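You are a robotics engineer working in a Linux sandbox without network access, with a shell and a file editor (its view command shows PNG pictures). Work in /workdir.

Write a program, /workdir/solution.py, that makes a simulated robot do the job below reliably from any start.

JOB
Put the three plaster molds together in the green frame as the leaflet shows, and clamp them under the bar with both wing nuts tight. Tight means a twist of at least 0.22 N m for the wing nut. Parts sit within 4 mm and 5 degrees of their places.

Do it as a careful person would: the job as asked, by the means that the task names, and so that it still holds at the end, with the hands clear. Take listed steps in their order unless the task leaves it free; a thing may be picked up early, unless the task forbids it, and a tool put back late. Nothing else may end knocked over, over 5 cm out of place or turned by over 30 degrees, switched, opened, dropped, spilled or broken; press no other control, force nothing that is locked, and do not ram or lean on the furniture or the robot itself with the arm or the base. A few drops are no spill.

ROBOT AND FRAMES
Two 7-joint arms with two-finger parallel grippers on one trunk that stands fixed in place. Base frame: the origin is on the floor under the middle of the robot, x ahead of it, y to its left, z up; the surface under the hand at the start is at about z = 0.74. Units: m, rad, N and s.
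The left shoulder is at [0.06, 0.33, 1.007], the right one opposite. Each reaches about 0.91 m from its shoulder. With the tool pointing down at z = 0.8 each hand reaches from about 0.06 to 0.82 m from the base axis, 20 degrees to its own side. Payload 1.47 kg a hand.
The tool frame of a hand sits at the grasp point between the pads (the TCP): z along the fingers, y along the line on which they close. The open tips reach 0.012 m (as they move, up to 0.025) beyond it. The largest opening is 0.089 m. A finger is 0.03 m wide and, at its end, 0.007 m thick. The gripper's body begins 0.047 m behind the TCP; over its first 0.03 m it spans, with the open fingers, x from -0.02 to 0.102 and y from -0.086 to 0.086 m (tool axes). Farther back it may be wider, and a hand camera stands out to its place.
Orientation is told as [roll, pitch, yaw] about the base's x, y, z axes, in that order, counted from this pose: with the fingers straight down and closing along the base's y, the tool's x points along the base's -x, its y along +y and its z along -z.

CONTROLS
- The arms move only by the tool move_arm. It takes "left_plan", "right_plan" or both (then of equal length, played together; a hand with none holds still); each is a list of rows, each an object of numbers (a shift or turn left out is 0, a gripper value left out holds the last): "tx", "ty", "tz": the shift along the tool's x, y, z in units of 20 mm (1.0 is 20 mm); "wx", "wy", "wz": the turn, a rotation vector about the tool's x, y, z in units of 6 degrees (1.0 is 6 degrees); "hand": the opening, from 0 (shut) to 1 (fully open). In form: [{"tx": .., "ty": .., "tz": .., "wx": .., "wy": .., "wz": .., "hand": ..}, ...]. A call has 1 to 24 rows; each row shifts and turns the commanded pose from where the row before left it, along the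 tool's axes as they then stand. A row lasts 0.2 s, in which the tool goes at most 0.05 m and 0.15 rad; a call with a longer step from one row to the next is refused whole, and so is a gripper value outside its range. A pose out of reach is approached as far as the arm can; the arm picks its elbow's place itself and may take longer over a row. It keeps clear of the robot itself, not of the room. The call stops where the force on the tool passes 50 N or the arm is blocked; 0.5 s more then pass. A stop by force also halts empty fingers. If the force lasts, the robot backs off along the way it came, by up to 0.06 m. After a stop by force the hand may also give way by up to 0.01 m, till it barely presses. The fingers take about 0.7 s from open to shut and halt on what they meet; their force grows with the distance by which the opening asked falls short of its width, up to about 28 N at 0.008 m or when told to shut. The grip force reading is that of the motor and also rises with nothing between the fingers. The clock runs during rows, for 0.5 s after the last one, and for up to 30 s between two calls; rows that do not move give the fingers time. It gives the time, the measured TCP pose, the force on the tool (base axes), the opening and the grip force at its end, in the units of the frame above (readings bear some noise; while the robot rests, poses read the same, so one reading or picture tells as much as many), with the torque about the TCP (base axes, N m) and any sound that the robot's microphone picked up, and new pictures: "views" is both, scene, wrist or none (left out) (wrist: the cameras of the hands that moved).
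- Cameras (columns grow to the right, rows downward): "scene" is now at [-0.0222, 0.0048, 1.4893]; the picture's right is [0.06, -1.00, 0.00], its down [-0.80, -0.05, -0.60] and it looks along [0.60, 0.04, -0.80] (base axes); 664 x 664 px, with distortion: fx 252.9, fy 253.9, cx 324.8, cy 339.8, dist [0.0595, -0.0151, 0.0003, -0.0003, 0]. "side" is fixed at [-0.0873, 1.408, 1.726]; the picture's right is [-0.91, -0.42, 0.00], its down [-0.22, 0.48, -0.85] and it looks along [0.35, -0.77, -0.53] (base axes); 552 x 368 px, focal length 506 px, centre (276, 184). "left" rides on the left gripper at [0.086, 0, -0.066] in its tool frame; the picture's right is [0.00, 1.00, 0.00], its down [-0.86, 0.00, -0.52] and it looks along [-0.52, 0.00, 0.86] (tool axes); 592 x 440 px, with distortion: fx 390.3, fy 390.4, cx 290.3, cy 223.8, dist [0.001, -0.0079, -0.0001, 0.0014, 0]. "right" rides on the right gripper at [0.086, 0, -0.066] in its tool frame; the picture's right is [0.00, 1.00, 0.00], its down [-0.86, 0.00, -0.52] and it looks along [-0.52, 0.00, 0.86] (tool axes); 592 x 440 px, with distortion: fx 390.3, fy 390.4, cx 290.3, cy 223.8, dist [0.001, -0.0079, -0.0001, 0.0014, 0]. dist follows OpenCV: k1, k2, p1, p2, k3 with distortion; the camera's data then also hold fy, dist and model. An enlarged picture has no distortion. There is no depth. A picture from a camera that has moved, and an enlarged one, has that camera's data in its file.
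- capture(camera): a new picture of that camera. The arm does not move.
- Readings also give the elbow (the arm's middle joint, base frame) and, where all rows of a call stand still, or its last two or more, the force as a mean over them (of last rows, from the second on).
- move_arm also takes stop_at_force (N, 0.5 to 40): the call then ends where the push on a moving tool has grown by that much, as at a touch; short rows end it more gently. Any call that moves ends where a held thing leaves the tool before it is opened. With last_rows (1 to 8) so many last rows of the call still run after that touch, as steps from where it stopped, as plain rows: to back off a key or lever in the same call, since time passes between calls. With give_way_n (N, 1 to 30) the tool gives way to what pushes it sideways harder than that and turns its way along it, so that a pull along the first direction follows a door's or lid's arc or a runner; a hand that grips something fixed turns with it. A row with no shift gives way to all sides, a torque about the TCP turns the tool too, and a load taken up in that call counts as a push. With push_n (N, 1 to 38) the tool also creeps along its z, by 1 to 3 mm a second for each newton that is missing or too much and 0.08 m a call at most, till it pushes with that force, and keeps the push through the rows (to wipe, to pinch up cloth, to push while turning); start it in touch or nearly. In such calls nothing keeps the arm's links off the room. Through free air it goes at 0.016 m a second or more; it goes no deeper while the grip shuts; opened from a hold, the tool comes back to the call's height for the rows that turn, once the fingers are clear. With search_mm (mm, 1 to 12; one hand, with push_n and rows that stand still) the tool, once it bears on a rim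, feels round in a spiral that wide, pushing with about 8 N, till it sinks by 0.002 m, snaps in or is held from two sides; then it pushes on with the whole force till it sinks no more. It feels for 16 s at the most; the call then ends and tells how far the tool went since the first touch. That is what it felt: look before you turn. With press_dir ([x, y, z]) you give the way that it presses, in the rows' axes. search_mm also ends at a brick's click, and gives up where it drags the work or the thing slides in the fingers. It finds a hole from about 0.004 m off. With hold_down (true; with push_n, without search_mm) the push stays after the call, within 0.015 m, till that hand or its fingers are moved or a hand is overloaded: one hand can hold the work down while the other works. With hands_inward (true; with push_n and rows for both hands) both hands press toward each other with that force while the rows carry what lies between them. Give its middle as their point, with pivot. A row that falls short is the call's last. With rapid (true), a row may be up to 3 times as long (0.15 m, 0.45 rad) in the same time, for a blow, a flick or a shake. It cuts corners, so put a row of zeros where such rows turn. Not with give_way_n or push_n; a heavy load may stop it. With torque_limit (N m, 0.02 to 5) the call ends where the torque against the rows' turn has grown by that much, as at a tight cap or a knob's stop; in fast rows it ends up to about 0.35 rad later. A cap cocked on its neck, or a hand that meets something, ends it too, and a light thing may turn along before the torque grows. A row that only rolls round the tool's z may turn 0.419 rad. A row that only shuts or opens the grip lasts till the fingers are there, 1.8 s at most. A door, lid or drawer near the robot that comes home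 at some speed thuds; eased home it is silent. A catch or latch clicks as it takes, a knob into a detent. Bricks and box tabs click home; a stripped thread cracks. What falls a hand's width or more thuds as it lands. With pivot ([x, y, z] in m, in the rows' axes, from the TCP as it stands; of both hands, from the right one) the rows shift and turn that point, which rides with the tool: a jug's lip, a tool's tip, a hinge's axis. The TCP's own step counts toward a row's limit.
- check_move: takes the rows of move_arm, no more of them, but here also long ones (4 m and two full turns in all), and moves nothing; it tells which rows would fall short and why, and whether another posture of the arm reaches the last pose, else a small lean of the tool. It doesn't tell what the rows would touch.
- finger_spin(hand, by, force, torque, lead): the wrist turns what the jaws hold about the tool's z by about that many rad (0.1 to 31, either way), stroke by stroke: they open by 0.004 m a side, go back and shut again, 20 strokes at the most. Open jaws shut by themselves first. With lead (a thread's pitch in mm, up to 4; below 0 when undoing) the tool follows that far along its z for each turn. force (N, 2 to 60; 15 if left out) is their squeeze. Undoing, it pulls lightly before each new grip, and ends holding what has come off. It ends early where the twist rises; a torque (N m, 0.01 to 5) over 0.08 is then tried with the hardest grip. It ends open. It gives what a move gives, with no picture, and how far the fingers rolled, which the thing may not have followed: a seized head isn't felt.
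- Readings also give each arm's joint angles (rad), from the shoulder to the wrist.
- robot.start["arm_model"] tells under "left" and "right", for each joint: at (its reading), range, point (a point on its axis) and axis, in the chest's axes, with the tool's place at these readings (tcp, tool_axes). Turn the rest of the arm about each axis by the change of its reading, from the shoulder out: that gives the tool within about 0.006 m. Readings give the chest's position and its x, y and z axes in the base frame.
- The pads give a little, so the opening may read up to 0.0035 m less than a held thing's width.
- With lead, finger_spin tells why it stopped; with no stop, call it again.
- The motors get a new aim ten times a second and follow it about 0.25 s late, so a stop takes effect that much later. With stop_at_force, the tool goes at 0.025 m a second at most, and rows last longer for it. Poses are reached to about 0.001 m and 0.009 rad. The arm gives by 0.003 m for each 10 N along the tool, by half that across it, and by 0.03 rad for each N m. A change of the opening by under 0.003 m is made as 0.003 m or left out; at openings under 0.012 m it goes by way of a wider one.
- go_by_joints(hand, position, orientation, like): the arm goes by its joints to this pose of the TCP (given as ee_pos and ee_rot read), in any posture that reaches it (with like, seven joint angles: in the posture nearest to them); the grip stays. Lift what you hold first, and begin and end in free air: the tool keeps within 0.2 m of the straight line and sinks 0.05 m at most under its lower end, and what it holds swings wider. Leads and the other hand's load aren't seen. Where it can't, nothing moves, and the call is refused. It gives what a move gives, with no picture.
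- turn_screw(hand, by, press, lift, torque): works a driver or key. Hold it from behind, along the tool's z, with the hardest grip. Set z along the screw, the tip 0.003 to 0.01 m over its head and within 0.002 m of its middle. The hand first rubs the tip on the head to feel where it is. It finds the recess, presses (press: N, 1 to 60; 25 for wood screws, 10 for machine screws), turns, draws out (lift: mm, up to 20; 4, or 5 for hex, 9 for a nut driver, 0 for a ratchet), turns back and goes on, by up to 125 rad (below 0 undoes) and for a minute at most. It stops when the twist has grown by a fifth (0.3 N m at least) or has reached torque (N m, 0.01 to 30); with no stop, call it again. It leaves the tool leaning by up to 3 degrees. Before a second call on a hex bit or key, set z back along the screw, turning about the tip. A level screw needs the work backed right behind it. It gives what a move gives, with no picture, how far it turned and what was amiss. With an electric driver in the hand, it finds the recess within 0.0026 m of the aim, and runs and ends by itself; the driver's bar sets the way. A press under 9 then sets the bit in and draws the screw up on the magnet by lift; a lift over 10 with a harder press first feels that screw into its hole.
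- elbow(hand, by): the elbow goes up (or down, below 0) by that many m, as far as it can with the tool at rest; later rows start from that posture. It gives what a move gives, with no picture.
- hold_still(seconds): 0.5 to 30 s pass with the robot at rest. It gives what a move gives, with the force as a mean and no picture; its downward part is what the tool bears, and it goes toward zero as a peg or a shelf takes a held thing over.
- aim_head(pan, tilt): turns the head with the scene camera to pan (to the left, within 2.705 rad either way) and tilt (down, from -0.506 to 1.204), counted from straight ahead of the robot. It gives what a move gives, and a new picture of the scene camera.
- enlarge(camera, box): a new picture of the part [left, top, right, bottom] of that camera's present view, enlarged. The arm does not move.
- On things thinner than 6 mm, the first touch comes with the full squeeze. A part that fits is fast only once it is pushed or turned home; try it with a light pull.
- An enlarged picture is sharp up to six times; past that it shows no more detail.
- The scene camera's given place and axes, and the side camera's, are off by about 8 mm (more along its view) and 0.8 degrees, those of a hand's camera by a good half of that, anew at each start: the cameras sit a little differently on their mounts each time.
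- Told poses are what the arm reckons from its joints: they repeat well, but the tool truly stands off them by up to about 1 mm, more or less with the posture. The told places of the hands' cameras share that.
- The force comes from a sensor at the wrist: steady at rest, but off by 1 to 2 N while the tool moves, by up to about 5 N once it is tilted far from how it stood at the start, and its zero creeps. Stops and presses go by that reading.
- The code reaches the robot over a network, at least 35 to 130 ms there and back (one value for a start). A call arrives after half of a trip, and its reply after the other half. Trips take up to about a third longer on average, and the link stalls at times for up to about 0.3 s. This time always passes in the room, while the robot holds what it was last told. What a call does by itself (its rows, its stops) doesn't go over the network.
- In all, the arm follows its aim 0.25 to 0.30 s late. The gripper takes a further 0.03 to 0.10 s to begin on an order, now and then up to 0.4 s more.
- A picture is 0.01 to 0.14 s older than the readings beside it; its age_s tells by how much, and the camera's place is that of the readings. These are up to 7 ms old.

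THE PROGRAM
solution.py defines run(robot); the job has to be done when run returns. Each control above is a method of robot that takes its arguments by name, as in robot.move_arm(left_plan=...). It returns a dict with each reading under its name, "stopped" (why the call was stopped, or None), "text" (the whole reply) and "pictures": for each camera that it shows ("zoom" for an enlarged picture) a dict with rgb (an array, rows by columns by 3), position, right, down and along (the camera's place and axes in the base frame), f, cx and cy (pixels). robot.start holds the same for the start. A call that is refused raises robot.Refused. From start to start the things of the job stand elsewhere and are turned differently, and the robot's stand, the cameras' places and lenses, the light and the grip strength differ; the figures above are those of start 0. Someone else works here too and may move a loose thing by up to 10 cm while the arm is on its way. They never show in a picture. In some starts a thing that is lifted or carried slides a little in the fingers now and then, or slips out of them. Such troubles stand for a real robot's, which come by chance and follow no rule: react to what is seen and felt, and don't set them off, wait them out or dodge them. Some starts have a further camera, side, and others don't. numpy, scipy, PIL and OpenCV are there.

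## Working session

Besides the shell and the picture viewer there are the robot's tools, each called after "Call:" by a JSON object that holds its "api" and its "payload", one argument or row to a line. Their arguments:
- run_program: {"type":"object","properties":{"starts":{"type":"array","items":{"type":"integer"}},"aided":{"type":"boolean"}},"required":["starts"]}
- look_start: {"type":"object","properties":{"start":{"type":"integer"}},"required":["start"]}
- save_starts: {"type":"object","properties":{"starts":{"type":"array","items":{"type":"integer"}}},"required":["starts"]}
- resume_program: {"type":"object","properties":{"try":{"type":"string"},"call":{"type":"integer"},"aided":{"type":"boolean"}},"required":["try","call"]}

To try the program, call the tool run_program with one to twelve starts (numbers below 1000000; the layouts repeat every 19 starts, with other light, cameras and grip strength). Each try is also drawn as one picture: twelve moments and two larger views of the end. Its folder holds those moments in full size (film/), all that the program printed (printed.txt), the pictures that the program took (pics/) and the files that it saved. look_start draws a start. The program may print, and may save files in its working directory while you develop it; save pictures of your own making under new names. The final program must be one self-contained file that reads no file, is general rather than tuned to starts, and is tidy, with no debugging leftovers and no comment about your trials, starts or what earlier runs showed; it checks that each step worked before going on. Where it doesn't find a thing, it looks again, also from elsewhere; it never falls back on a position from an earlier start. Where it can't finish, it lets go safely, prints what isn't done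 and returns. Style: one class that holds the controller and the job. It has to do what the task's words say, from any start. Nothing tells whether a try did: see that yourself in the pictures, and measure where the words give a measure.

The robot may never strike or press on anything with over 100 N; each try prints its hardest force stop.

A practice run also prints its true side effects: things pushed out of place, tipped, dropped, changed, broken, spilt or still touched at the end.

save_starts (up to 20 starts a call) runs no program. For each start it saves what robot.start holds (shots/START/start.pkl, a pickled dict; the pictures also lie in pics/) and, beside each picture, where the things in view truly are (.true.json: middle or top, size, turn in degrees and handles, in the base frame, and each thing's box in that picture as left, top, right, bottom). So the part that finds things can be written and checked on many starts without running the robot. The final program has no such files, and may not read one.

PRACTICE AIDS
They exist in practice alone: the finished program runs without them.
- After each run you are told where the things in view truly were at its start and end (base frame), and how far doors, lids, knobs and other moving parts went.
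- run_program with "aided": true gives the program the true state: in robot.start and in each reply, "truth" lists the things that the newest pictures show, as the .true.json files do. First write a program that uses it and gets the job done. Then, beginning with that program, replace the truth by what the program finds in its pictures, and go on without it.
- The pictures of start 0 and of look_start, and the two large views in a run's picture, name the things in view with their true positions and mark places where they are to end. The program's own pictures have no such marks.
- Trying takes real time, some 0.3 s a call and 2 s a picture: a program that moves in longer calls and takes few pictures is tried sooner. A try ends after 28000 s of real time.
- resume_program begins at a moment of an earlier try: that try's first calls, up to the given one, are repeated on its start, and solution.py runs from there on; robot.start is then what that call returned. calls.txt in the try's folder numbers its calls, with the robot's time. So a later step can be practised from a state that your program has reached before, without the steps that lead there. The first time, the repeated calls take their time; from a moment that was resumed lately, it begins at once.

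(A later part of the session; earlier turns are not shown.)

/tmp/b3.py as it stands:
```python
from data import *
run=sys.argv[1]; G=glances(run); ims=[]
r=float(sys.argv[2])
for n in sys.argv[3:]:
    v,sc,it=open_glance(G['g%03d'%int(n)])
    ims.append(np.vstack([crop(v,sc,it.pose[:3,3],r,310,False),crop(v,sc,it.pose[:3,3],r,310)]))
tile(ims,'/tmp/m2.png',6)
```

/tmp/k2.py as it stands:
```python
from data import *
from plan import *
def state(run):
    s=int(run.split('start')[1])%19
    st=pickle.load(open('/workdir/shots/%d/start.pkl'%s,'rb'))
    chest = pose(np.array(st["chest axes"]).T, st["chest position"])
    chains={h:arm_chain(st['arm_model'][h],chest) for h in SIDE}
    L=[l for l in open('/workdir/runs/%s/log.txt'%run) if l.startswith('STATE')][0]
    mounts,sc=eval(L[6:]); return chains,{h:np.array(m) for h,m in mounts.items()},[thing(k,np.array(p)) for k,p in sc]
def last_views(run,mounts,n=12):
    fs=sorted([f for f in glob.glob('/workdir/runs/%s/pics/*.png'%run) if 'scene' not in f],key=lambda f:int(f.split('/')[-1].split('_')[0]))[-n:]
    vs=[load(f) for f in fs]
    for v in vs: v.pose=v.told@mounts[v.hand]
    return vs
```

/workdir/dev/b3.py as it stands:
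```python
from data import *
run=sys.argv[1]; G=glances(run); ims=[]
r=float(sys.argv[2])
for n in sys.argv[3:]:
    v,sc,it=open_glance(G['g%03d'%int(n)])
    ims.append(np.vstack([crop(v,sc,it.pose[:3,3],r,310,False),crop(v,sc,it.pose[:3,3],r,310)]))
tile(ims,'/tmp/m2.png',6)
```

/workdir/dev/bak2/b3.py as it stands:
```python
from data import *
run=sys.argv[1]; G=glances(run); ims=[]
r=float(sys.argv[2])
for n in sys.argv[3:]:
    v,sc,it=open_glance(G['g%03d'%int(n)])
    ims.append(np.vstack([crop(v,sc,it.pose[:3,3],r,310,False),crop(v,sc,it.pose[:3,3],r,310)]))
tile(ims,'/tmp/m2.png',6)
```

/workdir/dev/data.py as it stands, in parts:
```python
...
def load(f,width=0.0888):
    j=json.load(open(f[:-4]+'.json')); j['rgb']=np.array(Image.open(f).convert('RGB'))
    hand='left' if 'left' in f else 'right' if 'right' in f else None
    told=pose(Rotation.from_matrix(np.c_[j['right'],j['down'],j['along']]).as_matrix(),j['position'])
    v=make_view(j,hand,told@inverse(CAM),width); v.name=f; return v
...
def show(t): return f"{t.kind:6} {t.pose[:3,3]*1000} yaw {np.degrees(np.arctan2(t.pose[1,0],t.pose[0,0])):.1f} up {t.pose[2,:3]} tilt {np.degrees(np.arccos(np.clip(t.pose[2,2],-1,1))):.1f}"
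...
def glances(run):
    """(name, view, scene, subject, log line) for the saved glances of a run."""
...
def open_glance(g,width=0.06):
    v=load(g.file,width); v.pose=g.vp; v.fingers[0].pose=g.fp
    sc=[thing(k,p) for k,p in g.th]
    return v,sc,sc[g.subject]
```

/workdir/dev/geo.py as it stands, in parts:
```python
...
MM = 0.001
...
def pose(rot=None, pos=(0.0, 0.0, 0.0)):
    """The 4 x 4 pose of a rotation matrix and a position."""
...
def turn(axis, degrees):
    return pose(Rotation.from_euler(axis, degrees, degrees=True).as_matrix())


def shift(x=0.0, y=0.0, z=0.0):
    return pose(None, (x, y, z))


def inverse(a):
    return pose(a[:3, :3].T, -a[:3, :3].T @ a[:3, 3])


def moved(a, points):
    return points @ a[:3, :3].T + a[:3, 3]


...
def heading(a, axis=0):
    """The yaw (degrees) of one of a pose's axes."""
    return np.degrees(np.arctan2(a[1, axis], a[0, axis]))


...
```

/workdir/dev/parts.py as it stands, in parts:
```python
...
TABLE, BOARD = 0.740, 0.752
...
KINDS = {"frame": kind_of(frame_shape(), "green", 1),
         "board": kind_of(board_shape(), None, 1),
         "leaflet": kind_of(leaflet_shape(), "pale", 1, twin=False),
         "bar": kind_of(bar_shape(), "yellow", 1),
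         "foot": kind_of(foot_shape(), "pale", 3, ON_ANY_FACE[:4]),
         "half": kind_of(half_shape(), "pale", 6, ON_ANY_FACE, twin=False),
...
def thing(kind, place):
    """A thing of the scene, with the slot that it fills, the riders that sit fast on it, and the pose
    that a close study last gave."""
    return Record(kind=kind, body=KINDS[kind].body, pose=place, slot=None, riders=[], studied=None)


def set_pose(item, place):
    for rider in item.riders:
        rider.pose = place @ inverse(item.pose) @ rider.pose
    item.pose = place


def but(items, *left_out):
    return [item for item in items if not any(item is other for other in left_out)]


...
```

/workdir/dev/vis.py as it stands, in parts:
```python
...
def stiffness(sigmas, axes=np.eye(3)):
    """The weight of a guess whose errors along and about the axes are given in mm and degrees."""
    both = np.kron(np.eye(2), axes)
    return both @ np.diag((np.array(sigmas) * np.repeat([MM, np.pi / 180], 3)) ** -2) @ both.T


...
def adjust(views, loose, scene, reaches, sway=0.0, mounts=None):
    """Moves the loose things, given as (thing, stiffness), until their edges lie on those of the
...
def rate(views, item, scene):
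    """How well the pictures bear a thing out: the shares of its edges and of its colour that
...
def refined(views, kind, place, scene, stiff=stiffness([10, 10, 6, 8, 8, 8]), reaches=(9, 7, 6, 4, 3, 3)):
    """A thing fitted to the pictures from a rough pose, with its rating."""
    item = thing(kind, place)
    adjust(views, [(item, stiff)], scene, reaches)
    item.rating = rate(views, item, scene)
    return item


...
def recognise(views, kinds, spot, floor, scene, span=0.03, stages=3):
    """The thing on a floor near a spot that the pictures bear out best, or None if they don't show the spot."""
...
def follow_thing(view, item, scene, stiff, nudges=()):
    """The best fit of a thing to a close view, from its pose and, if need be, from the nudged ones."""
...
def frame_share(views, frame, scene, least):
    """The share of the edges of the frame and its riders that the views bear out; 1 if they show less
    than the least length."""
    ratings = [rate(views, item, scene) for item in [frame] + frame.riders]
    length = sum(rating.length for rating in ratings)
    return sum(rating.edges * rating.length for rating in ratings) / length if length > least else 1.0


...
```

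```bash
cd /workdir/runs; awk '/t 402.7/{f=1} /t 451.8/{f=0} f' 029_start55/log.txt | cut -c1-170 | head -20;  awk '/t 451.8/{f=1} f' 029_start55/log.txt | cut -c1-170 | head -24; echo; ../dev/lg 029_start53 | awk '/t 437.1/{f=1} /^MOVE collar/{f=0} f' | grep -v "elbow\|poised\|depths\|  off" | cut -c1-170 | head -90
```

```text
MOVE half [452.3, -240.8, 785.0] yaw 90.2 tilt 0.0 right final 0.7 w 0.052  lean 0 0 to [ 0.489 -0.088  0.812] t 402.7
  frame 1.0 1.0 frame [509.6, 0.5, 752.0] yaw -89.6 tilt 0.0
  glance  half [452.3, -240.4, 785.0] yaw 90.3 tilt 0.0 e0.88 c0.99 l0.66 moved [ 0.   0.4  0.   0.  -0.   0.2] dz 0.8
  saved g021
  depths [-29.0, -29.0, -29.0]
  width 0.0519 0.052 [ 0.2 -0.2 -0.4]
  frame 0.38 0.38 frame [509.8, 0.7, 752.0] yaw -89.6 tilt 0.0
  glance held half [483.9, -88.3, 888.2] yaw 91.0 tilt 0.3 e0.93 c0.99 l0.51 moved [-0.8 -0.9  0.1  0.  -0.2 -0.1] dz 1.1
  saved g022
  frame 0.29 0.29 frame [509.7, 0.5, 752.0] yaw -89.5 tilt 0.0
  glance held half [484.4, -88.1, 823.5] yaw 90.9 tilt 0.2 e0.88 c0.99 l0.20 moved [-0.2  0.4  0.1 -0.   0.1  0. ] dz 1.1
  saved g023
  aside [ 0.525 -0.245  0.785]
  frame 1.0 1.0 frame [509.7, 0.5, 752.0] yaw -89.5 tilt 0.0
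  glance held half [526.2, -245.4, 809.9] yaw 0.2 tilt 0.2 e0.84 c0.53 l0.50 moved [ 1.5 -0.2  0.  -0.  -0.   0. ] dz 0.7
  saved g024
  stop stopped in row 12 (right hand): force [0.5 0.1 0.4] [-0.02 -0.01  0.04]
  down at [ 1.9 -0.5  0.2]
  frame 0.55 0.65 frame [511.9, -0.7, 752.0] yaw -89.9 tilt 0.0
  glance  half [527.0, -245.3, 785.0] yaw 0.4 tilt 0.0 e0.87 c0.64 l0.69 moved [ 2.  -0.3  0.   0.  -0.   0.4] dz 1.1
LOOK FOR [ 0.489 -0.088  0.812] [] t 451.8
  frame 0.49 0.49 frame [512.4, -0.2, 752.0] yaw -89.9 tilt 0.0
  frame 0.48 0.48 frame [513.2, 0.4, 752.0] yaw -88.3 tilt 0.0
  revise bar [391.9, -1.1, 760.5] yaw -89.7 tilt 0.6 R0.86/0.87/3.32
  revise collar [351.3, -309.6, 762.7] yaw 98.5 tilt 0.8 R0.87/0.98/0.35
  revise collar [453.9, -337.6, 763.7] yaw 89.7 tilt 2.0 R0.93/1.00/0.53
  revise half [534.5, -88.0, 812.5] yaw -88.9 tilt 0.2 R0.75/0.92/2.03
  revise half [534.4, -0.3, 812.7] yaw -89.6 tilt 0.4 R0.72/0.95/1.99
  revise half [528.3, -245.6, 784.8] yaw 0.4 tilt 0.2 R0.77/1.00/1.42
  revise nut [362.9, -229.4, 758.4] yaw -58.6 tilt 119.0 R0.68/0.96/0.35
  revise half [533.5, 88.1, 814.1] yaw -89.0 tilt 0.7 R0.71/1.00/1.06
MOVE half [528.2, -245.5, 785.0] yaw 0.3 tilt 0.0 right final 0.9 w 0.052  lean 0 0 to [ 0.492 -0.     0.812] t 471.4
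  frame 0.67 0.67 frame [512.1, -1.0, 752.0] yaw -89.9 tilt 0.0
  glance  half [527.1, -245.7, 785.0] yaw 0.4 tilt 0.0 e0.86 c0.65 l0.66 moved [-1.1 -0.2  0.  -0.  -0.   0. ] dz 0.9
  saved g026
  depths [-29.0, -29.0, -29.0]
  width 0.0519 0.052 [-0.2  0.1 -0.6]
  elbow right 0.014 0.001 [-15.  28.  62. 107. -28.  62.  57.] [  9.  18.  33. 108. -11.  58.  45.] [ 0.23 -0.33  1.25] [0.0007 0.1281] 1.5 None
  frame 0.53 0.53 frame [511.9, -0.7, 752.0] yaw -89.9 tilt 0.0
  glance held half [486.9, -0.6, 888.2] yaw 90.8 tilt 0.4 e0.95 c0.99 l0.50 moved [-0.7 -0.5  0.  -0.4 -0.2  0.3] dz 0.8
  saved g027
  frame 0.47 0.47 frame [512.1, -0.4, 752.0] yaw -89.9 tilt 0.0
  glance held half [487.4, 0.0, 824.0] yaw 90.3 tilt 0.1 e0.91 c0.99 l0.21 moved [-0.2  0.3  0.1 -0.  -0.   0.1] dz 1.0
  saved g028

LOOK FOR [ 0.294 -0.122  0.887] ['half'] t 437.1
SURVEY t 463.1
MOVE half [529.3, -186.9, 785.0] yaw 69.4 tilt 0.0 right final 2.1 w 0.043  lean 0 0 to [ 0.482 -0.038  0.812] t 573.6
  g021  half [528.9, -186.5, 785.0] yaw 69.2 tilt 0.0 e0.93 c0.87 l0.54 moved [-0.4  0.4 -0.   0.   0.  -0.2] dz 1.0
  width 0.0422 0.043 [-0.2 -0.4 -0.8]
  g022 held half [480.9, -37.4, 826.9] yaw -89.7 tilt 0.2 e0.93 c0.99 l0.39 moved [0.4 1.  0.  0.2 0.  0. ] dz 0.6
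  stop stopped in row 10 (right hand): force [-0.1 -0.2  0.6] [0.04 0.03 0.  ]
  height [ 0.2 -0.2  0.4 -0.  -0.1  0.1]
  g023  half [482.9, -37.8, 812.0] yaw -89.8 tilt 0.0 e0.90 c1.00 l0.54 moved [-0.   0.2 -1.   0.2 -0.  -0.1] dz 1.1
  misfit [1.4 0.  0.2]
MOVE half [290.7, 337.1, 785.0] yaw -9.8 tilt 0.0 left final 3.0 w 0.052  lean 0 0 to [0.441 0.139 0.812] t 639.2
  g024  half [291.1, 337.1, 785.0] yaw -9.8 tilt 0.0 e0.89 c0.80 l0.52 moved [ 0.4 -0.  -0.  -0.  -0.  -0. ] dz 0.8
  width 0.0522 0.052 [-0.7 -0.1 -0.8]
  g025 held half [435.5, 138.7, 888.2] yaw 89.9 tilt 0.3 e0.95 c0.99 l0.71 moved [ 0.1 -0.   0.4 -0.3 -0.1  0.1] dz 1.6
  g026 held half [436.5, 137.7, 824.1] yaw 90.6 tilt 0.3 e0.92 c0.99 l0.42 moved [-0.  -0.1  0.  -0.1 -0.2  0.1] dz 0.9
  stop stopped in row 10 (left hand): force [-0.4  0.8  0.1] [-0.13 -0.02  0.  ]
  height [ 0.1 -0.6  0.5 -0.1 -0.2 -0.1]
  g027  half [440.0, 137.7, 812.0] yaw 89.9 tilt 0.0 e0.86 c0.99 l0.40 moved [ 0.2  0.2 -0.6  0.1  0.2 -0.1] dz 1.3
  misfit [0.3 0.  0.1]
MOVE half [445.7, -164.9, 773.0] yaw 172.5 tilt 90.0 right park 13.4 w 0.066  lean 30 60 to [ 0.445 -0.195  0.778] t 683.0
  g028  half [444.2, -165.9, 773.0] yaw 172.9 tilt 90.0 e0.90 c0.92 l0.54 moved [-1.5 -1.  -0.  -0.   0.   0.4] dz 1.7
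  width 0.0659 0.066 [-0.2  0.1 -0.8]
  g029 held half [445.9, -194.5, 806.1] yaw -67.9 tilt 90.1 e0.87 c0.82 l0.32 moved [ 0.6 -0.7  3.4 -2.7 -1.1  0.2] dz 3.9
  stop stopped in row 11 (right hand): force [ 0.1 -0.2  0.2] [0.03 0.08 0.02]
  down at [ 0.8 -0.2  1.5]
  g030  half [446.3, -195.6, 778.0] yaw 113.6 tilt 90.0 e0.98 c0.84 l0.35 moved [ 1.3 -0.6  0.   0.   0.  -0.5] dz 0.7
MOVE half [446.3, -195.6, 778.0] yaw 113.6 tilt 90.0 left park 5.3 w 0.043  lean 45 45 to [ 0.445 -0.195  0.785] t 726.4
  short [ 56.  44.  26.  81. -65.  79. -57.] [ 78.  41.  -7.  84. -45.  66. -64.] [ 0.381 -0.219  0.862] [ 0.67  0.24 -0.71] t: 747.3 left_ee_pos: [0.3803, -0.2197, 0.869
  short [ 55.  43.  27.  82. -65.  78. -57.] [ 78.  41.  -7.  84. -45.  66. -64.] [ 0.381 -0.219  0.862] [ 0.67  0.24 -0.71] t: 749.2 left_ee_pos: [0.3801, -0.2199, 0.868
  short [ 56.  44.  26.  82. -65.  78. -57.] [ 78.  41.  -7.  84. -45.  66. -64.] [ 0.381 -0.219  0.862] [ 0.67  0.24 -0.71] t: 751.0 left_ee_pos: [0.3818, -0.2191, 0.868
LOOK FOR [ 0.446 -0.196  0.778] ['half'] t 751.0
MOVE half [446.3, -195.6, 778.0] yaw 136.2 tilt 90.0 left park 5.3 w 0.043  lean 45 45 to [ 0.445 -0.195  0.785] t 779.8
  g031  half [446.0, -196.1, 778.0] yaw -25.5 tilt 90.0 e0.93 c0.92 l0.39 moved [-0.3 -0.5 -0.  -0.  -0.   0.1] dz 0.8
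  width 0.0422 0.043 [ 0.8  0.3 -0.3]
  g032 held half [467.2, -193.6, 810.8] yaw 0.3 tilt 0.3 e0.98 c0.43 l0.22 moved [21.8  0.9  0.3 -0.   0.3 -0. ] dz 1.5
  anew 2.0 [ 0.445 -0.195  0.785] 45
  g033 held half [428.2, -194.5, 808.9] yaw -0.0 tilt 1.3 e0.56 c0.46 l0.24 moved [-16.8   0.3  -0.9   0.    1.3  -0. ] dz -1.0
  stop stopped in row 12 (left hand): force [-0.1  0.9  0.5] [-0.09  0.07 -0.11]
  down at [-16.9   0.1  -1.1]
  g034  half [425.3, -196.0, 785.0] yaw -0.1 tilt 0.0 e0.98 c0.88 l0.38 moved [-2.8 -1.1  1.1  0.  -1.3 -0.1] dz 0.8
MOVE half [425.3, -196.0, 785.0] yaw -0.1 tilt 0.0 right final 0.9 w 0.052  lean 0 0 to [ 0.442 -0.038  0.812] t 859.0
  g035  half [423.8, -195.2, 785.0] yaw -0.2 tilt 0.0 e0.89 c0.75 l0.50 moved [-1.5  0.8  0.   0.  -0.  -0. ] dz 0.8
  width 0.0522 0.052 [ 0.3 -0.4 -0.5]
  g036 held half [438.9, -36.8, 887.1] yaw 90.0 tilt 3.0 e0.92 c0.99 l0.72 moved [ 1.9  0.2 -0.2  0.   3.  -0.1] dz -0.4
  g037 held half [438.7, -37.8, 824.0] yaw 90.0 tilt 0.2 e0.87 c0.99 l0.44 moved [-0.1  0.1 -0.1  0.   0.   0. ] dz -0.2
  stop stopped in row 8 (right hand): force [-2.9 -1.   1.4] [ 0.08  0.14 -0.01]
  height [-1.   0.4  1.2 -0.  -0.   0.1]
  g038  half [441.0, -37.5, 812.0] yaw 90.1 tilt 0.0 e0.81 c0.96 l0.40 moved [-0.3 -0.  -1.2  0.   0.   0.1] dz 1.1
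  misfit [0.6 0.  0.2]
SURVEY t 909.2
  found half [320.0, -151.8, 780.2] yaw -71.0 tilt 91.0 R0.50/0.95/2.91
MOVE half [320.0, -151.8, 780.2] yaw -71.0 tilt 91.0 left park 6.3 w 0.043  lean 31 60 to [ 0.5   -0.185  0.785] t 992.2
  g039  half [321.9, -147.8, 788.9] yaw -146.2 tilt 82.5 e0.39 c0.88 l0.60 moved [ 1.9  4.   8.7 -0.4 -8.6  1.1] dz 0.0
LOOK FOR [ 0.32  -0.152  0.78 ] [] t 1032.8
MOVE half [321.0, -150.8, 780.1] yaw -83.7 tilt 89.8 left park 7.7 w 0.043  lean 30 60 to [ 0.5   -0.185  0.785] t 1059.9
  g040  half [322.8, -147.7, 789.7] yaw -143.6 tilt 82.0 e0.39 c0.86 l0.61 moved [ 1.8  3.2  9.6 -0.4 -8.   0.9] dz 0.0
LOOK FOR [ 0.321 -0.151  0.78 ] [] t 1078.7
MOVE half [320.5, -151.2, 789.7] yaw -88.1 tilt 89.5 left park 6.3 w 0.043  lean 45 45 to [ 0.44  -0.195  0.785] t 1104.8
  g041  half [322.3, -150.9, 784.2] yaw -28.7 tilt 98.6 e0.63 c0.94 l0.43 moved [ 1.8  0.2 -5.5  1.1  9.3  2.1] dz 1.5
  g042  half [323.0, -150.7, 785.2] yaw -23.5 tilt 100.9 e0.66 c0.98 l0.63 moved [ 0.7  0.2  1.  -0.4  2.4 -1.3] dz -1.4
MOVE half [323.0, -150.7, 785.2] yaw -23.5 tilt 100.9 right park 10.5 w 0.043  lean 41 60 to [ 0.445 -0.195  0.785] t 1127.3
  g043  half [327.0, -145.5, 782.3] yaw -61.4 tilt 93.1 e0.41 c0.80 l0.61 moved [ 4.   5.2 -2.9  2.8 -7.5 -0.5] dz 2.7
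  g044  half [329.9, -145.7, 783.4] yaw -73.8 tilt 92.9 e0.37 c0.79 l0.78 moved [ 2.9 -0.2  1.1  4.3  0.3 -5.5] dz 0.0
LOOK FOR [ 0.327 -0.145  0.782] [] t 1147.2
  forget half [321.5, -146.7, 784.4] yaw -49.5 tilt 96.7 R0.50/0.95/2.91
  found half [319.7, -145.1, 779.3] yaw -81.8 tilt 90.1 R0.57/0.96/1.71
MOVE half [480.4, 46.7, 812.0] yaw -92.4 tilt 0.0 left final 0.3 w 0.052  lean 0 0 to [0.481 0.052 0.812] t 1165.3
  g045  half [481.0, 50.1, 812.0] yaw -90.3 tilt 0.0 e0.85 c1.00 l0.57 moved [ 0.6  3.5  0.  -0.   0.   2.1] dz 1.3
  width 0.0522 0.052 [ 0.8 -0.3  0.3]
  g046 held half [479.2, 51.8, 826.6] yaw -90.2 tilt 0.2 e0.97 c0.96 l0.41 moved [-0.3 -0.1  0.1  0.1  0.1 -0. ] dz 1.1
  stop stopped in row 7 (left hand): force [-0.6  0.3 -1. ] [-0.18 -0.04  0.01]
  height [ 0.3 -0.2  4.2  0.3  0.  -0.3]
  height [ 0.5 -1.1 -0.  -0.   0.   0.2]
  g047  half [481.6, 51.2, 812.0] yaw -90.2 tilt 0.0 e0.87 c0.99 l0.58 moved [ 0.6  0.1  0.1  0.  -0.1 -0. ] dz 1.0
  misfit [0.6 0.  0.2]
MOVE half [319.7, -145.1, 779.3] yaw -81.8 tilt 90.1 left park 4.8 w 0.052  lean 34 60 to [ 0.5   -0.185  0.785] t 1235.6
  g048  half [318.0, -144.8, 781.4] yaw -82.2 tilt 90.2 e0.66 c0.98 l0.77 moved [-1.6  0.3  2.1  6.3  1.1 -0.4] dz 0.9
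  width 0.0525 0.052 [ 0.1  0.3 -0.5]
  g049 held half [500.4, -184.7, 809.3] yaw -78.2 tilt 0.7 e0.87 c0.94 l0.48 moved [-0.1  0.1  0.   0.2 -0.8  1.7] dz 1.0
  stop stopped in row 13 (left hand): force [0.1 0.9 1. ] [-0.14  0.16 -0.13]
  down at [ 0.2 -0.5 -0.3]
  g050  half [500.5, -185.7, 785.0] yaw -78.2 tilt 0.0 e0.89 c0.93 l0.50 moved [ 0.5 -0.7  0.   0.  -0.   1.8] dz 0.6
MOVE half [500.5, -185.7, 785.0] yaw -78.2 tilt 0.0 right final 0.9 w 0.052  lean 0 0 to [0.439 0.051 0.812] t 1268.0
  g051  half [500.7, -185.1, 785.0] yaw -78.1 tilt 0.0 e0.88 c1.00 l0.62 moved [ 0.2  0.6 -0.  -0.   0.   0.1] dz 0.7
  width 0.0522 0.052 [ 0.8  0.1 -0.8]
  g052 held half [435.4, 51.5, 888.2] yaw 89.6 tilt 0.2 e0.90 c0.96 l0.36 moved [ 1.1  0.7  0.  -0.1  0.3 -0.1] dz 0.8
  g053 held half [434.4, 51.7, 824.1] yaw 89.6 tilt 0.2 e0.94 c0.95 l0.36 moved [-0.2  0.3  0.1 -0.   0.  -0. ] dz 1.1
  stop stopped in row 7 (right hand): force [0.6 0.3 0.2] [-0.08  0.09  0.01]
  height [ 0.1  0.2  4.7 -0.   0.1 -0.1]
  stop stopped in row 7 (right hand): force [ 0.5 -0.2  0.5] [-0.08  0.05  0.02]
```

```bash
cd /workdir/dev; ./py b3.py /workdir/runs/029_start53 0.07 39 41 42 43 44 48; cat > /tmp/n4.py <<'E'
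from data import *
import vis
G=glances('/workdir/runs/029_start55')
for n in ('g022','g023','g027','g028'):
    v,sc,it=open_glance(G[n],0.052)
    frame=sc[0]; frame.riders=[t for t in sc[2:] if t.kind in('foot','half','collar','bar') and t is not it and (np.abs(moved(inverse(frame.pose),t.pose[:3,3]))[:2]<(0.12,0.03)).all()]
    p0=frame.pose; print(n,[(t.kind,round(r.length,2),round(r.edges,2)) for t in [frame]+frame.riders for r in [rate([v],t,sc)] if r.length>0])
    for d in ((0,0),(2.5,0),(-2.5,0),(0,2.5),(0,-2.5)):
        set_pose(frame,shift(d[0]*MM,d[1]*MM)@p0)
        adjust([v], [(frame, stiffness([3, 3, 0.01, 0.001, 0.001, 0.5]))], sc, (7, 5, 4, 3))
        print('  ',d,round(frame_share([v],frame,sc,0),2),frame.pose[:2,3]*1000,round(heading(frame.pose),1))
E
./py /tmp/n4.py
```

```text
g022 [('frame', 1.51, np.float64(0.33)), ('foot', 0.48, np.float64(0.44)), ('foot', 0.29, np.float64(0.35)), ('half', 0.53, np.float64(0.47)), ('half', 0.43, np.float64(0.38))]
   (0, 0) 0.39 [509.95   0.9 ] -89.5
   (2.5, 0) 0.56 [512.51   0.86] -89.5
   (-2.5, 0) 0.39 [507.42   0.92] -89.6
   (0, 2.5) 0.3 [510.04   3.47] -89.6
   (0, -2.5) 0.3 [510.01  -1.64] -89.5
g023 [('frame', 0.85, np.float64(0.28)), ('foot', 0.28, np.float64(0.35)), ('foot', 0.11, np.float64(0.39)), ('half', 0.54, np.float64(0.26)), ('half', 0.14, np.float64(0.24))]
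   (0, 0) 0.32 [509.8    0.27] -89.7
   (2.5, 0) 0.5 [512.45   0.33] -89.7
   (-2.5, 0) 0.25 [506.94   0.25] -89.7
   (0, 2.5) 0.29 [509.72   2.73] -89.5
   (0, -2.5) 0.23 [509.73  -2.14] -89.5
g027 [('frame', 1.52, np.float64(0.39)), ('foot', 0.26, np.float64(0.5)), ('foot', 0.42, np.float64(0.41)), ('foot', 0.52, np.float64(0.43)), ('half', 0.45, np.float64(0.8)), ('half', 0.53, np.float64(0.8)), ('half', 0.43, np.float64(0.71))]
   (0, 0) 0.55 [512.01  -0.45] -90.0
   (2.5, 0) 0.5 [514.14  -0.38] -90.1
   (-2.5, 0) 0.44 [509.62  -0.39] -90.2
   (0, 2.5) 0.42 [512.06   1.23] -89.9
   (0, -2.5) 0.44 [512.07  -2.9 ] -89.9
g028 [('frame', 0.87, np.float64(0.47)), ('foot', 0.07, np.float64(0.38)), ('foot', 0.31, np.float64(0.41)), ('foot', 0.33, np.float64(0.47)), ('half', 0.15, np.float64(0.87)), ('half', 0.53, np.float64(0.51)), ('half', 0.14, np.float64(0.43))]
   (0, 0) 0.56 [512.24  -0.05] -89.9
   (2.5, 0) 0.34 [514.52  -0.17] -90.1
   (-2.5, 0) 0.36 [509.88  -0.12] -90.0
   (0, 2.5) 0.41 [512.31   2.  ] -89.7
   (0, -2.5) 0.41 [512.3  -2.8] -89.7
```

View /tmp/m2.png

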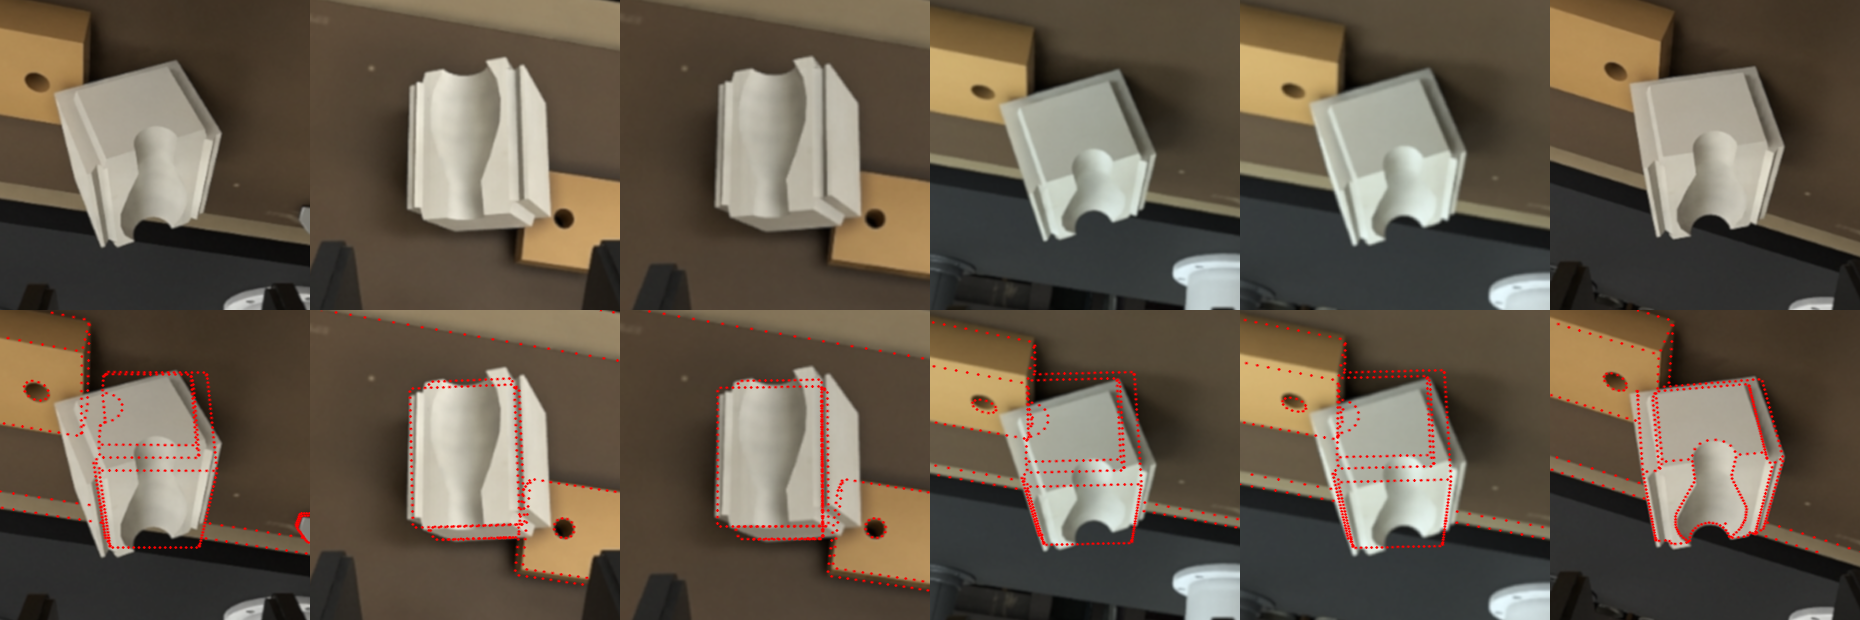

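```bash
cd /workdir/dev; cat > /tmp/n4.py <<'E'
from data import *
import vis,time
G=glances('/workdir/runs/029_start53')
for n in ('g039','g040','g041','g042','g043','g044','g048'):
    v,sc,it=open_glance(G[n],0.057)
    others=but(sc,it)
    t=time.time()
    r=recognise([v],['half'],it.pose[:3,3],BOARD,others,0.02)
    print(n,'was %.2f'%rate([v],it,others).edges,'rec',show(r),round(r.rating.edges,2),round(time.time()-t,1))
    t=time.time()
    it.rating=rate([v],it,others)
    fl=[turn('z',a)@turn('x',b) for a in (0,90,180,270) for b in (0,180)]
    fits=[refined([v],'half',it.pose@f,others) for f in fl]
    fits=[refined([v],'half',f.pose,others) for f in fits]
    b=max(fits,key=merit); print('    flips',show(b),[round(float(f.rating.edges),2) for f in fits],round(time.time()-t,1))
    t=time.time()
    fits=[follow_thing(v,thing('half',it.pose@f),others,stiffness([10, 10, 6, 8, 8, 8])) for f in fl]
    b=max(fits,key=merit); print('    flips',show(b),[round(float(f.rating.edges),2) for f in fits],round(time.time()-t,1))
E
./py /tmp/n4.py
```

```text
g039 was 0.25 rec half   [ 309.33 -146.53  776.07] yaw -171.9 up [-0.01 -0.27  0.96] tilt 15.9 0.45 0.7
    flips half   [ 317.69 -150.3   782.14] yaw -56.9 up [ 0.99 -0.13 -0.06] tilt 93.5 [0.36, 0.31, 0.33, 0.28, 0.35, 0.32, 0.28, 0.34] 0.2
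    flips half   [ 318.55 -147.36  779.67] yaw -82.8 up [-0.19 -0.98 -0.04] tilt 92.2 [0.35, 0.32, 0.36, 0.32, 0.35, 0.31, 0.33, 0.34] 0.3
g040 was 0.28 rec half   [ 310.11 -146.44  776.18] yaw -171.9 up [-0.01 -0.27  0.96] tilt 15.8 0.46 0.8
    flips half   [ 320.79 -144.32  780.11] yaw -82.1 up [-0.13  0.99  0.02] tilt 88.6 [0.36, 0.34, 0.34, 0.38, 0.31, 0.33, 0.36, 0.35] 0.2
    flips half   [ 318.19 -146.27  780.42] yaw 98.1 up [ 0.19 -0.98 -0.  ] tilt 90.1 [0.36, 0.35, 0.37, 0.39, 0.34, 0.33, 0.37, 0.38] 0.3
g041 was 0.60 rec half   [ 320.28 -146.79  780.32] yaw -171.6 up [-0.2  -0.21  0.96] tilt 16.6 0.51 0.7
    flips half   [ 322.54 -149.06  786.47] yaw -42.6 up [ 0.97 -0.21 -0.16] tilt 99.3 [0.73, 0.54, 0.49, 0.53, 0.52, 0.63, 0.52, 0.5] 0.2
    flips half   [ 322.59 -149.68  785.86] yaw -38.6 up [ 0.97 -0.18 -0.16] tilt 99.0 [0.65, 0.52, 0.51, 0.56, 0.53, 0.63, 0.55, 0.5] 0.3
g042 was 0.66 rec half   [ 321.05 -149.54  781.83] yaw -171.4 up [-0.18 -0.18  0.97] tilt 14.8 0.49 0.6
    flips half   [ 322.91 -150.89  785.81] yaw 157.2 up [-0.97 -0.12  0.2 ] tilt 78.7 [0.67, 0.51, 0.46, 0.41, 0.54, 0.68, 0.4, 0.4] 0.2
    flips half   [ 322.89 -150.87  785.6 ] yaw 157.0 up [-0.97 -0.12  0.19] tilt 78.8 [0.67, 0.5, 0.49, 0.55, 0.54, 0.67, 0.54, 0.38] 0.3
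g043 was 0.31 rec half   [ 333.69 -139.93  780.03] yaw -81.8 up [-0.28 -0.01  0.96] tilt 16.2 0.43 0.7
    flips half   [ 324.95 -145.68  778.74] yaw -80.9 up [-0.19 -0.98 -0.04] tilt 92.4 [0.39, 0.33, 0.38, 0.38, 0.3, 0.33, 0.35, 0.38] 0.2
    flips half   [ 324.96 -145.46  778.87] yaw -81.5 up [-0.21 -0.98 -0.01] tilt 90.6 [0.37, 0.37, 0.42, 0.37, 0.33, 0.31, 0.37, 0.38] 0.3
g044 was 0.29 rec half   [ 327.51 -141.51  774.19] yaw -81.4 up [-0.29  0.    0.96] tilt 16.7 0.5 0.6
    flips half   [ 329.35 -144.49  781.57] yaw 98.2 up [ 0.2  -0.98  0.02] tilt 89.0 [0.34, 0.35, 0.36, 0.34, 0.3, 0.31, 0.34, 0.39] 0.2
    flips half   [ 322.38 -144.43  782.27] yaw -81.1 up [-0.33 -0.94 -0.01] tilt 90.5 [0.33, 0.35, 0.51, 0.41, 0.32, 0.31, 0.38, 0.35] 0.3
g048 was 0.64 rec half   [ 306.   -154.88  770.64] yaw -172.0 up [-0.01 -0.01 -1.  ] tilt 179.0 0.44 0.6
    flips half   [ 319.55 -144.    783.73] yaw -82.0 up [-0.44 -0.9  -0.  ] tilt 90.0 [0.94, 0.64, 0.37, 0.42, 0.67, 0.72, 0.44, 0.41] 0.2
    flips half   [ 319.55 -144.    783.73] yaw -82.0 up [-0.44 -0.9  -0.  ] tilt 90.0 [0.94, 0.67, 0.38, 0.43, 0.67, 0.73, 0.44, 0.45] 0.3
```

```bash
cd /workdir/dev; grep -n "stages" *.py | grep -v old; cat > /tmp/n4.py <<'E'
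from data import *
import vis,time
G=glances('/workdir/runs/029_start53')
def att(kind, stage):
    known = KINDS[kind]
    leans = [turn("z", -a) @ turn("x", 20) @ turn("z", a) for a in range(0, 360, 45)]
    if stage<3: return old(kind,stage)
    rests=[lean @ rest for lean in leans for rest in known.rests[known.usual:]]
    step = np.degrees(4 * MM / known.body.radius + 0.04) *1.5
    return [turn("z", yaw) @ rest for rest in rests for yaw in np.arange(0,360,step)]
old=vis.attitudes
for n in ('g039','g040','g041','g042','g043','g044','g048'):
    v,sc,it=open_glance(G[n],0.057)
    others=but(sc,it)
    for a in (old,att):
        vis.attitudes=a
        t=time.time()
        r=recognise([v],['half'],it.pose[:3,3],BOARD,others,0.02,4)
        r2=refined([v],'half',r.pose,others)
        print(n,'rec',show(r),round(r.rating.edges,2),round(r2.rating.edges,2),round(time.time()-t,1))
E
./py /tmp/n4.py
```

```text
vis.py:352:def recognise(views, kinds, spot, floor, scene, span=0.03, stages=3):
vis.py:358:    for stage in range(stages if views else 0):
g039 rec half   [ 314.5  -145.57  774.95] yaw -73.5 up [-0.48 -0.88  0.01] tilt 89.2 0.44 0.48 1.8
g039 rec half   [ 309.33 -146.53  776.07] yaw -171.9 up [-0.01 -0.27  0.96] tilt 15.9 0.45 0.45 1.6
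g040 rec half   [ 310.11 -146.44  776.18] yaw -171.9 up [-0.01 -0.27  0.96] tilt 15.8 0.46 0.46 1.7
g040 rec half   [ 310.11 -146.44  776.18] yaw -171.9 up [-0.01 -0.27  0.96] tilt 15.8 0.46 0.46 1.6
g041 rec half   [ 314.85 -148.97  786.26] yaw 166.7 up [-0.87 -0.23  0.44] tilt 63.9 0.53 0.52 1.6
g041 rec half   [ 322.96 -148.1   788.45] yaw 133.8 up [-0.96 -0.22  0.14] tilt 82.0 0.6 0.61 1.5
g042 rec half   [ 321.05 -149.54  781.83] yaw -171.4 up [-0.18 -0.18  0.97] tilt 14.8 0.49 0.49 1.7
g042 rec half   [ 316.76 -146.02  768.32] yaw -80.9 up [-0.37 -0.93  0.01] tilt 89.1 0.6 0.59 1.6
g043 rec half   [ 328.38 -137.67  782.87] yaw -14.6 up [ 0.54 -0.47 -0.7 ] tilt 134.4 0.56 0.57 1.9
g043 rec half   [ 319.89 -143.13  782.55] yaw -81.9 up [-0.44 -0.9   0.  ] tilt 90.0 0.95 0.95 1.8
g044 rec half   [ 314.74 -142.68  778.16] yaw 96.2 up [ 0.46 -0.89 -0.03] tilt 91.5 0.52 0.52 1.8
g044 rec half   [ 320.97 -143.25  783.44] yaw 98.4 up [ 0.44 -0.9  -0.  ] tilt 90.2 0.67 0.68 1.8
g048 rec half   [ 320.73 -144.62  781.72] yaw -12.4 up [ 0.5  -0.44 -0.75] tilt 138.2 0.55 0.54 1.9
g048 rec half   [ 306.   -154.88  770.64] yaw -172.0 up [-0.01 -0.01 -1.  ] tilt 179.0 0.44 0.38 1.8
```

```bash
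cd /workdir/dev; cat > /tmp/n4.py <<'E'
exec(open('/tmp/k2.py').read())
import vis,time
run='029_start53'
G=glances('/workdir/runs/'+run)
chains,mounts,_=state(run)
fs=sorted([f for f in glob.glob('/workdir/runs/%s/pics/*.png'%run) if 'scene' not in f],key=lambda f:int(f.split('/')[-1].split('_')[0]))
def between(a,b):
    vs=[load(f) for f in fs[fs.index(G[a].file)+1:fs.index(G[b].file)]]
    for v in vs: v.pose=v.told@mounts[v.hand]
    return vs
def att(kind, stage):
    known = KINDS[kind]
    leans = [turn("z", -a) @ turn("x", 20) @ turn("z", a) for a in range(0, 360, 45)]
    if stage<3: return old(kind,stage)
    rests=[lean @ rest for lean in leans for rest in known.rests[known.usual:]]
    step = np.degrees(4 * MM / known.body.radius + 0.04) *1.5
    return [turn("z", yaw) @ rest for rest in rests for yaw in np.arange(0,360,step)]
old=vis.attitudes; od=vis.distinct
v,sc,it=open_glance(G['g039'],0.057); others=but(sc,it)
for a,b in (('g020','g021'),('g038','g039'),('g039','g040'),('g040','g041'),('g044','g045')):
    vs=between(a,b)
    for at,st,cnt in ((old,3,3),(old,3,8),(old,4,3),(old,4,8),(att,4,3),(att,4,8)):
        vis.attitudes=at; vis.distinct=lambda k,p,c,d: od(k,p,cnt,d)
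        t=time.time()
        r=recognise(vs,['half'],np.array([0.322,-0.148,0.775]),BOARD,others,0.03,st)
        print(a,len(vs),at is att,st,cnt,show(r),round(r.rating.edges,2),round(time.time()-t,1))
E
./py /tmp/n4.py
```

```text
g020 15 False 3 3 half   [ 321.05 -148.32  776.17] yaw 75.7 up [-1.    0.09  0.03] tilt 88.0 0.38 3.0
g020 15 False 3 8 half   [ 322.22 -152.09  768.24] yaw 163.1 up [ 1.   -0.02 -0.04] tilt 92.1 0.37 3.5
g020 15 False 4 3 half   [ 319.51 -142.73  782.82] yaw -82.1 up [-0.46 -0.89  0.01] tilt 89.4 0.75 7.1
g020 15 False 4 8 half   [ 319.51 -142.73  782.83] yaw -82.1 up [-0.46 -0.89  0.01] tilt 89.4 0.75 8.3
g020 15 True 4 3 half   [ 319.48 -142.61  782.74] yaw -81.4 up [-0.45 -0.89  0.01] tilt 89.6 0.81 6.1
g020 15 True 4 8 half   [ 319.48 -142.61  782.74] yaw -81.4 up [-0.45 -0.89  0.01] tilt 89.6 0.81 7.2
g038 12 False 3 3 half   [ 320.17 -151.46  782.1 ] yaw -72.0 up [ 1.   -0.09 -0.02] tilt 90.9 0.51 2.4
g038 12 False 3 8 half   [ 320.17 -151.46  782.09] yaw -72.0 up [ 1.   -0.09 -0.02] tilt 90.9 0.51 3.3
g038 12 False 4 3 half   [ 319.36 -143.28  782.68] yaw -83.3 up [-0.47 -0.88 -0.  ] tilt 90.0 0.65 6.2
g038 12 False 4 8 half   [ 319.36 -143.28  782.68] yaw -83.3 up [-0.47 -0.88 -0.  ] tilt 90.0 0.65 7.3
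g038 12 True 4 3 half   [ 319.15 -144.18  781.41] yaw -80.8 up [-0.41 -0.91 -0.  ] tilt 90.2 0.61 5.9
g038 12 True 4 8 half   [ 319.15 -144.18  781.41] yaw -80.8 up [-0.41 -0.91 -0.  ] tilt 90.2 0.61 7.1
g039 3 False 3 3 half   [ 320.02 -144.85  777.59] yaw -81.9 up [-0.29 -0.96  0.  ] tilt 89.7 0.57 2.1
g039 3 False 3 8 half   [ 320.02 -144.85  777.59] yaw -81.9 up [-0.29 -0.96  0.  ] tilt 89.7 0.57 2.7
g039 3 False 4 3 half   [ 319.42 -142.6   782.85] yaw -82.5 up [-0.47 -0.88  0.  ] tilt 89.8 0.75 5.8
g039 3 False 4 8 half   [ 319.42 -142.6   782.85] yaw -82.5 up [-0.47 -0.88  0.  ] tilt 89.8 0.75 6.3
g039 3 True 4 3 half   [ 319.6  -142.61  782.32] yaw -81.9 up [-0.45 -0.89  0.  ] tilt 89.8 0.81 5.0
g039 3 True 4 8 half   [ 319.6  -142.61  782.32] yaw -81.9 up [-0.45 -0.89  0.  ] tilt 89.8 0.81 5.7
g040 3 False 3 3 half   [ 319.88 -144.89  778.12] yaw -81.8 up [-0.29 -0.96  0.  ] tilt 89.8 0.59 2.0
g040 3 False 3 8 half   [ 319.88 -144.89  778.12] yaw -81.8 up [-0.29 -0.96  0.  ] tilt 89.8 0.59 2.5
g040 3 False 4 3 half   [ 319.43 -142.71  783.06] yaw -82.3 up [-0.46 -0.89  0.  ] tilt 89.9 0.79 5.8
g040 3 False 4 8 half   [ 319.43 -142.71  783.06] yaw -82.3 up [-0.46 -0.89  0.  ] tilt 89.9 0.79 6.4
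g040 3 True 4 3 half   [ 319.56 -142.73  782.67] yaw -81.8 up [-0.45 -0.9   0.01] tilt 89.7 0.83 5.2
g040 3 True 4 8 half   [ 319.56 -142.73  782.67] yaw -81.8 up [-0.45 -0.9   0.01] tilt 89.7 0.83 6.3
g044 3 False 3 3 half   [ 319.31 -142.57  778.58] yaw -79.9 up [0.98 0.21 0.01] tilt 89.6 0.5 2.1
g044 3 False 3 8 half   [ 319.31 -142.57  778.58] yaw -79.9 up [0.98 0.21 0.01] tilt 89.6 0.5 2.6
g044 3 False 4 3 half   [ 319.43 -142.63  782.87] yaw -82.2 up [-0.46 -0.89 -0.  ] tilt 90.0 0.82 6.1
g044 3 False 4 8 half   [ 319.43 -142.63  782.87] yaw -82.2 up [-0.46 -0.89 -0.  ] tilt 90.0 0.82 6.6
g044 3 True 4 3 half   [ 319.49 -142.64  782.6 ] yaw -81.9 up [-0.45 -0.9   0.  ] tilt 90.0 0.84 5.4
g044 3 True 4 8 half   [ 319.49 -142.64  782.6 ] yaw -81.9 up [-0.45 -0.9   0.  ] tilt 90.0 0.84 6.1
```

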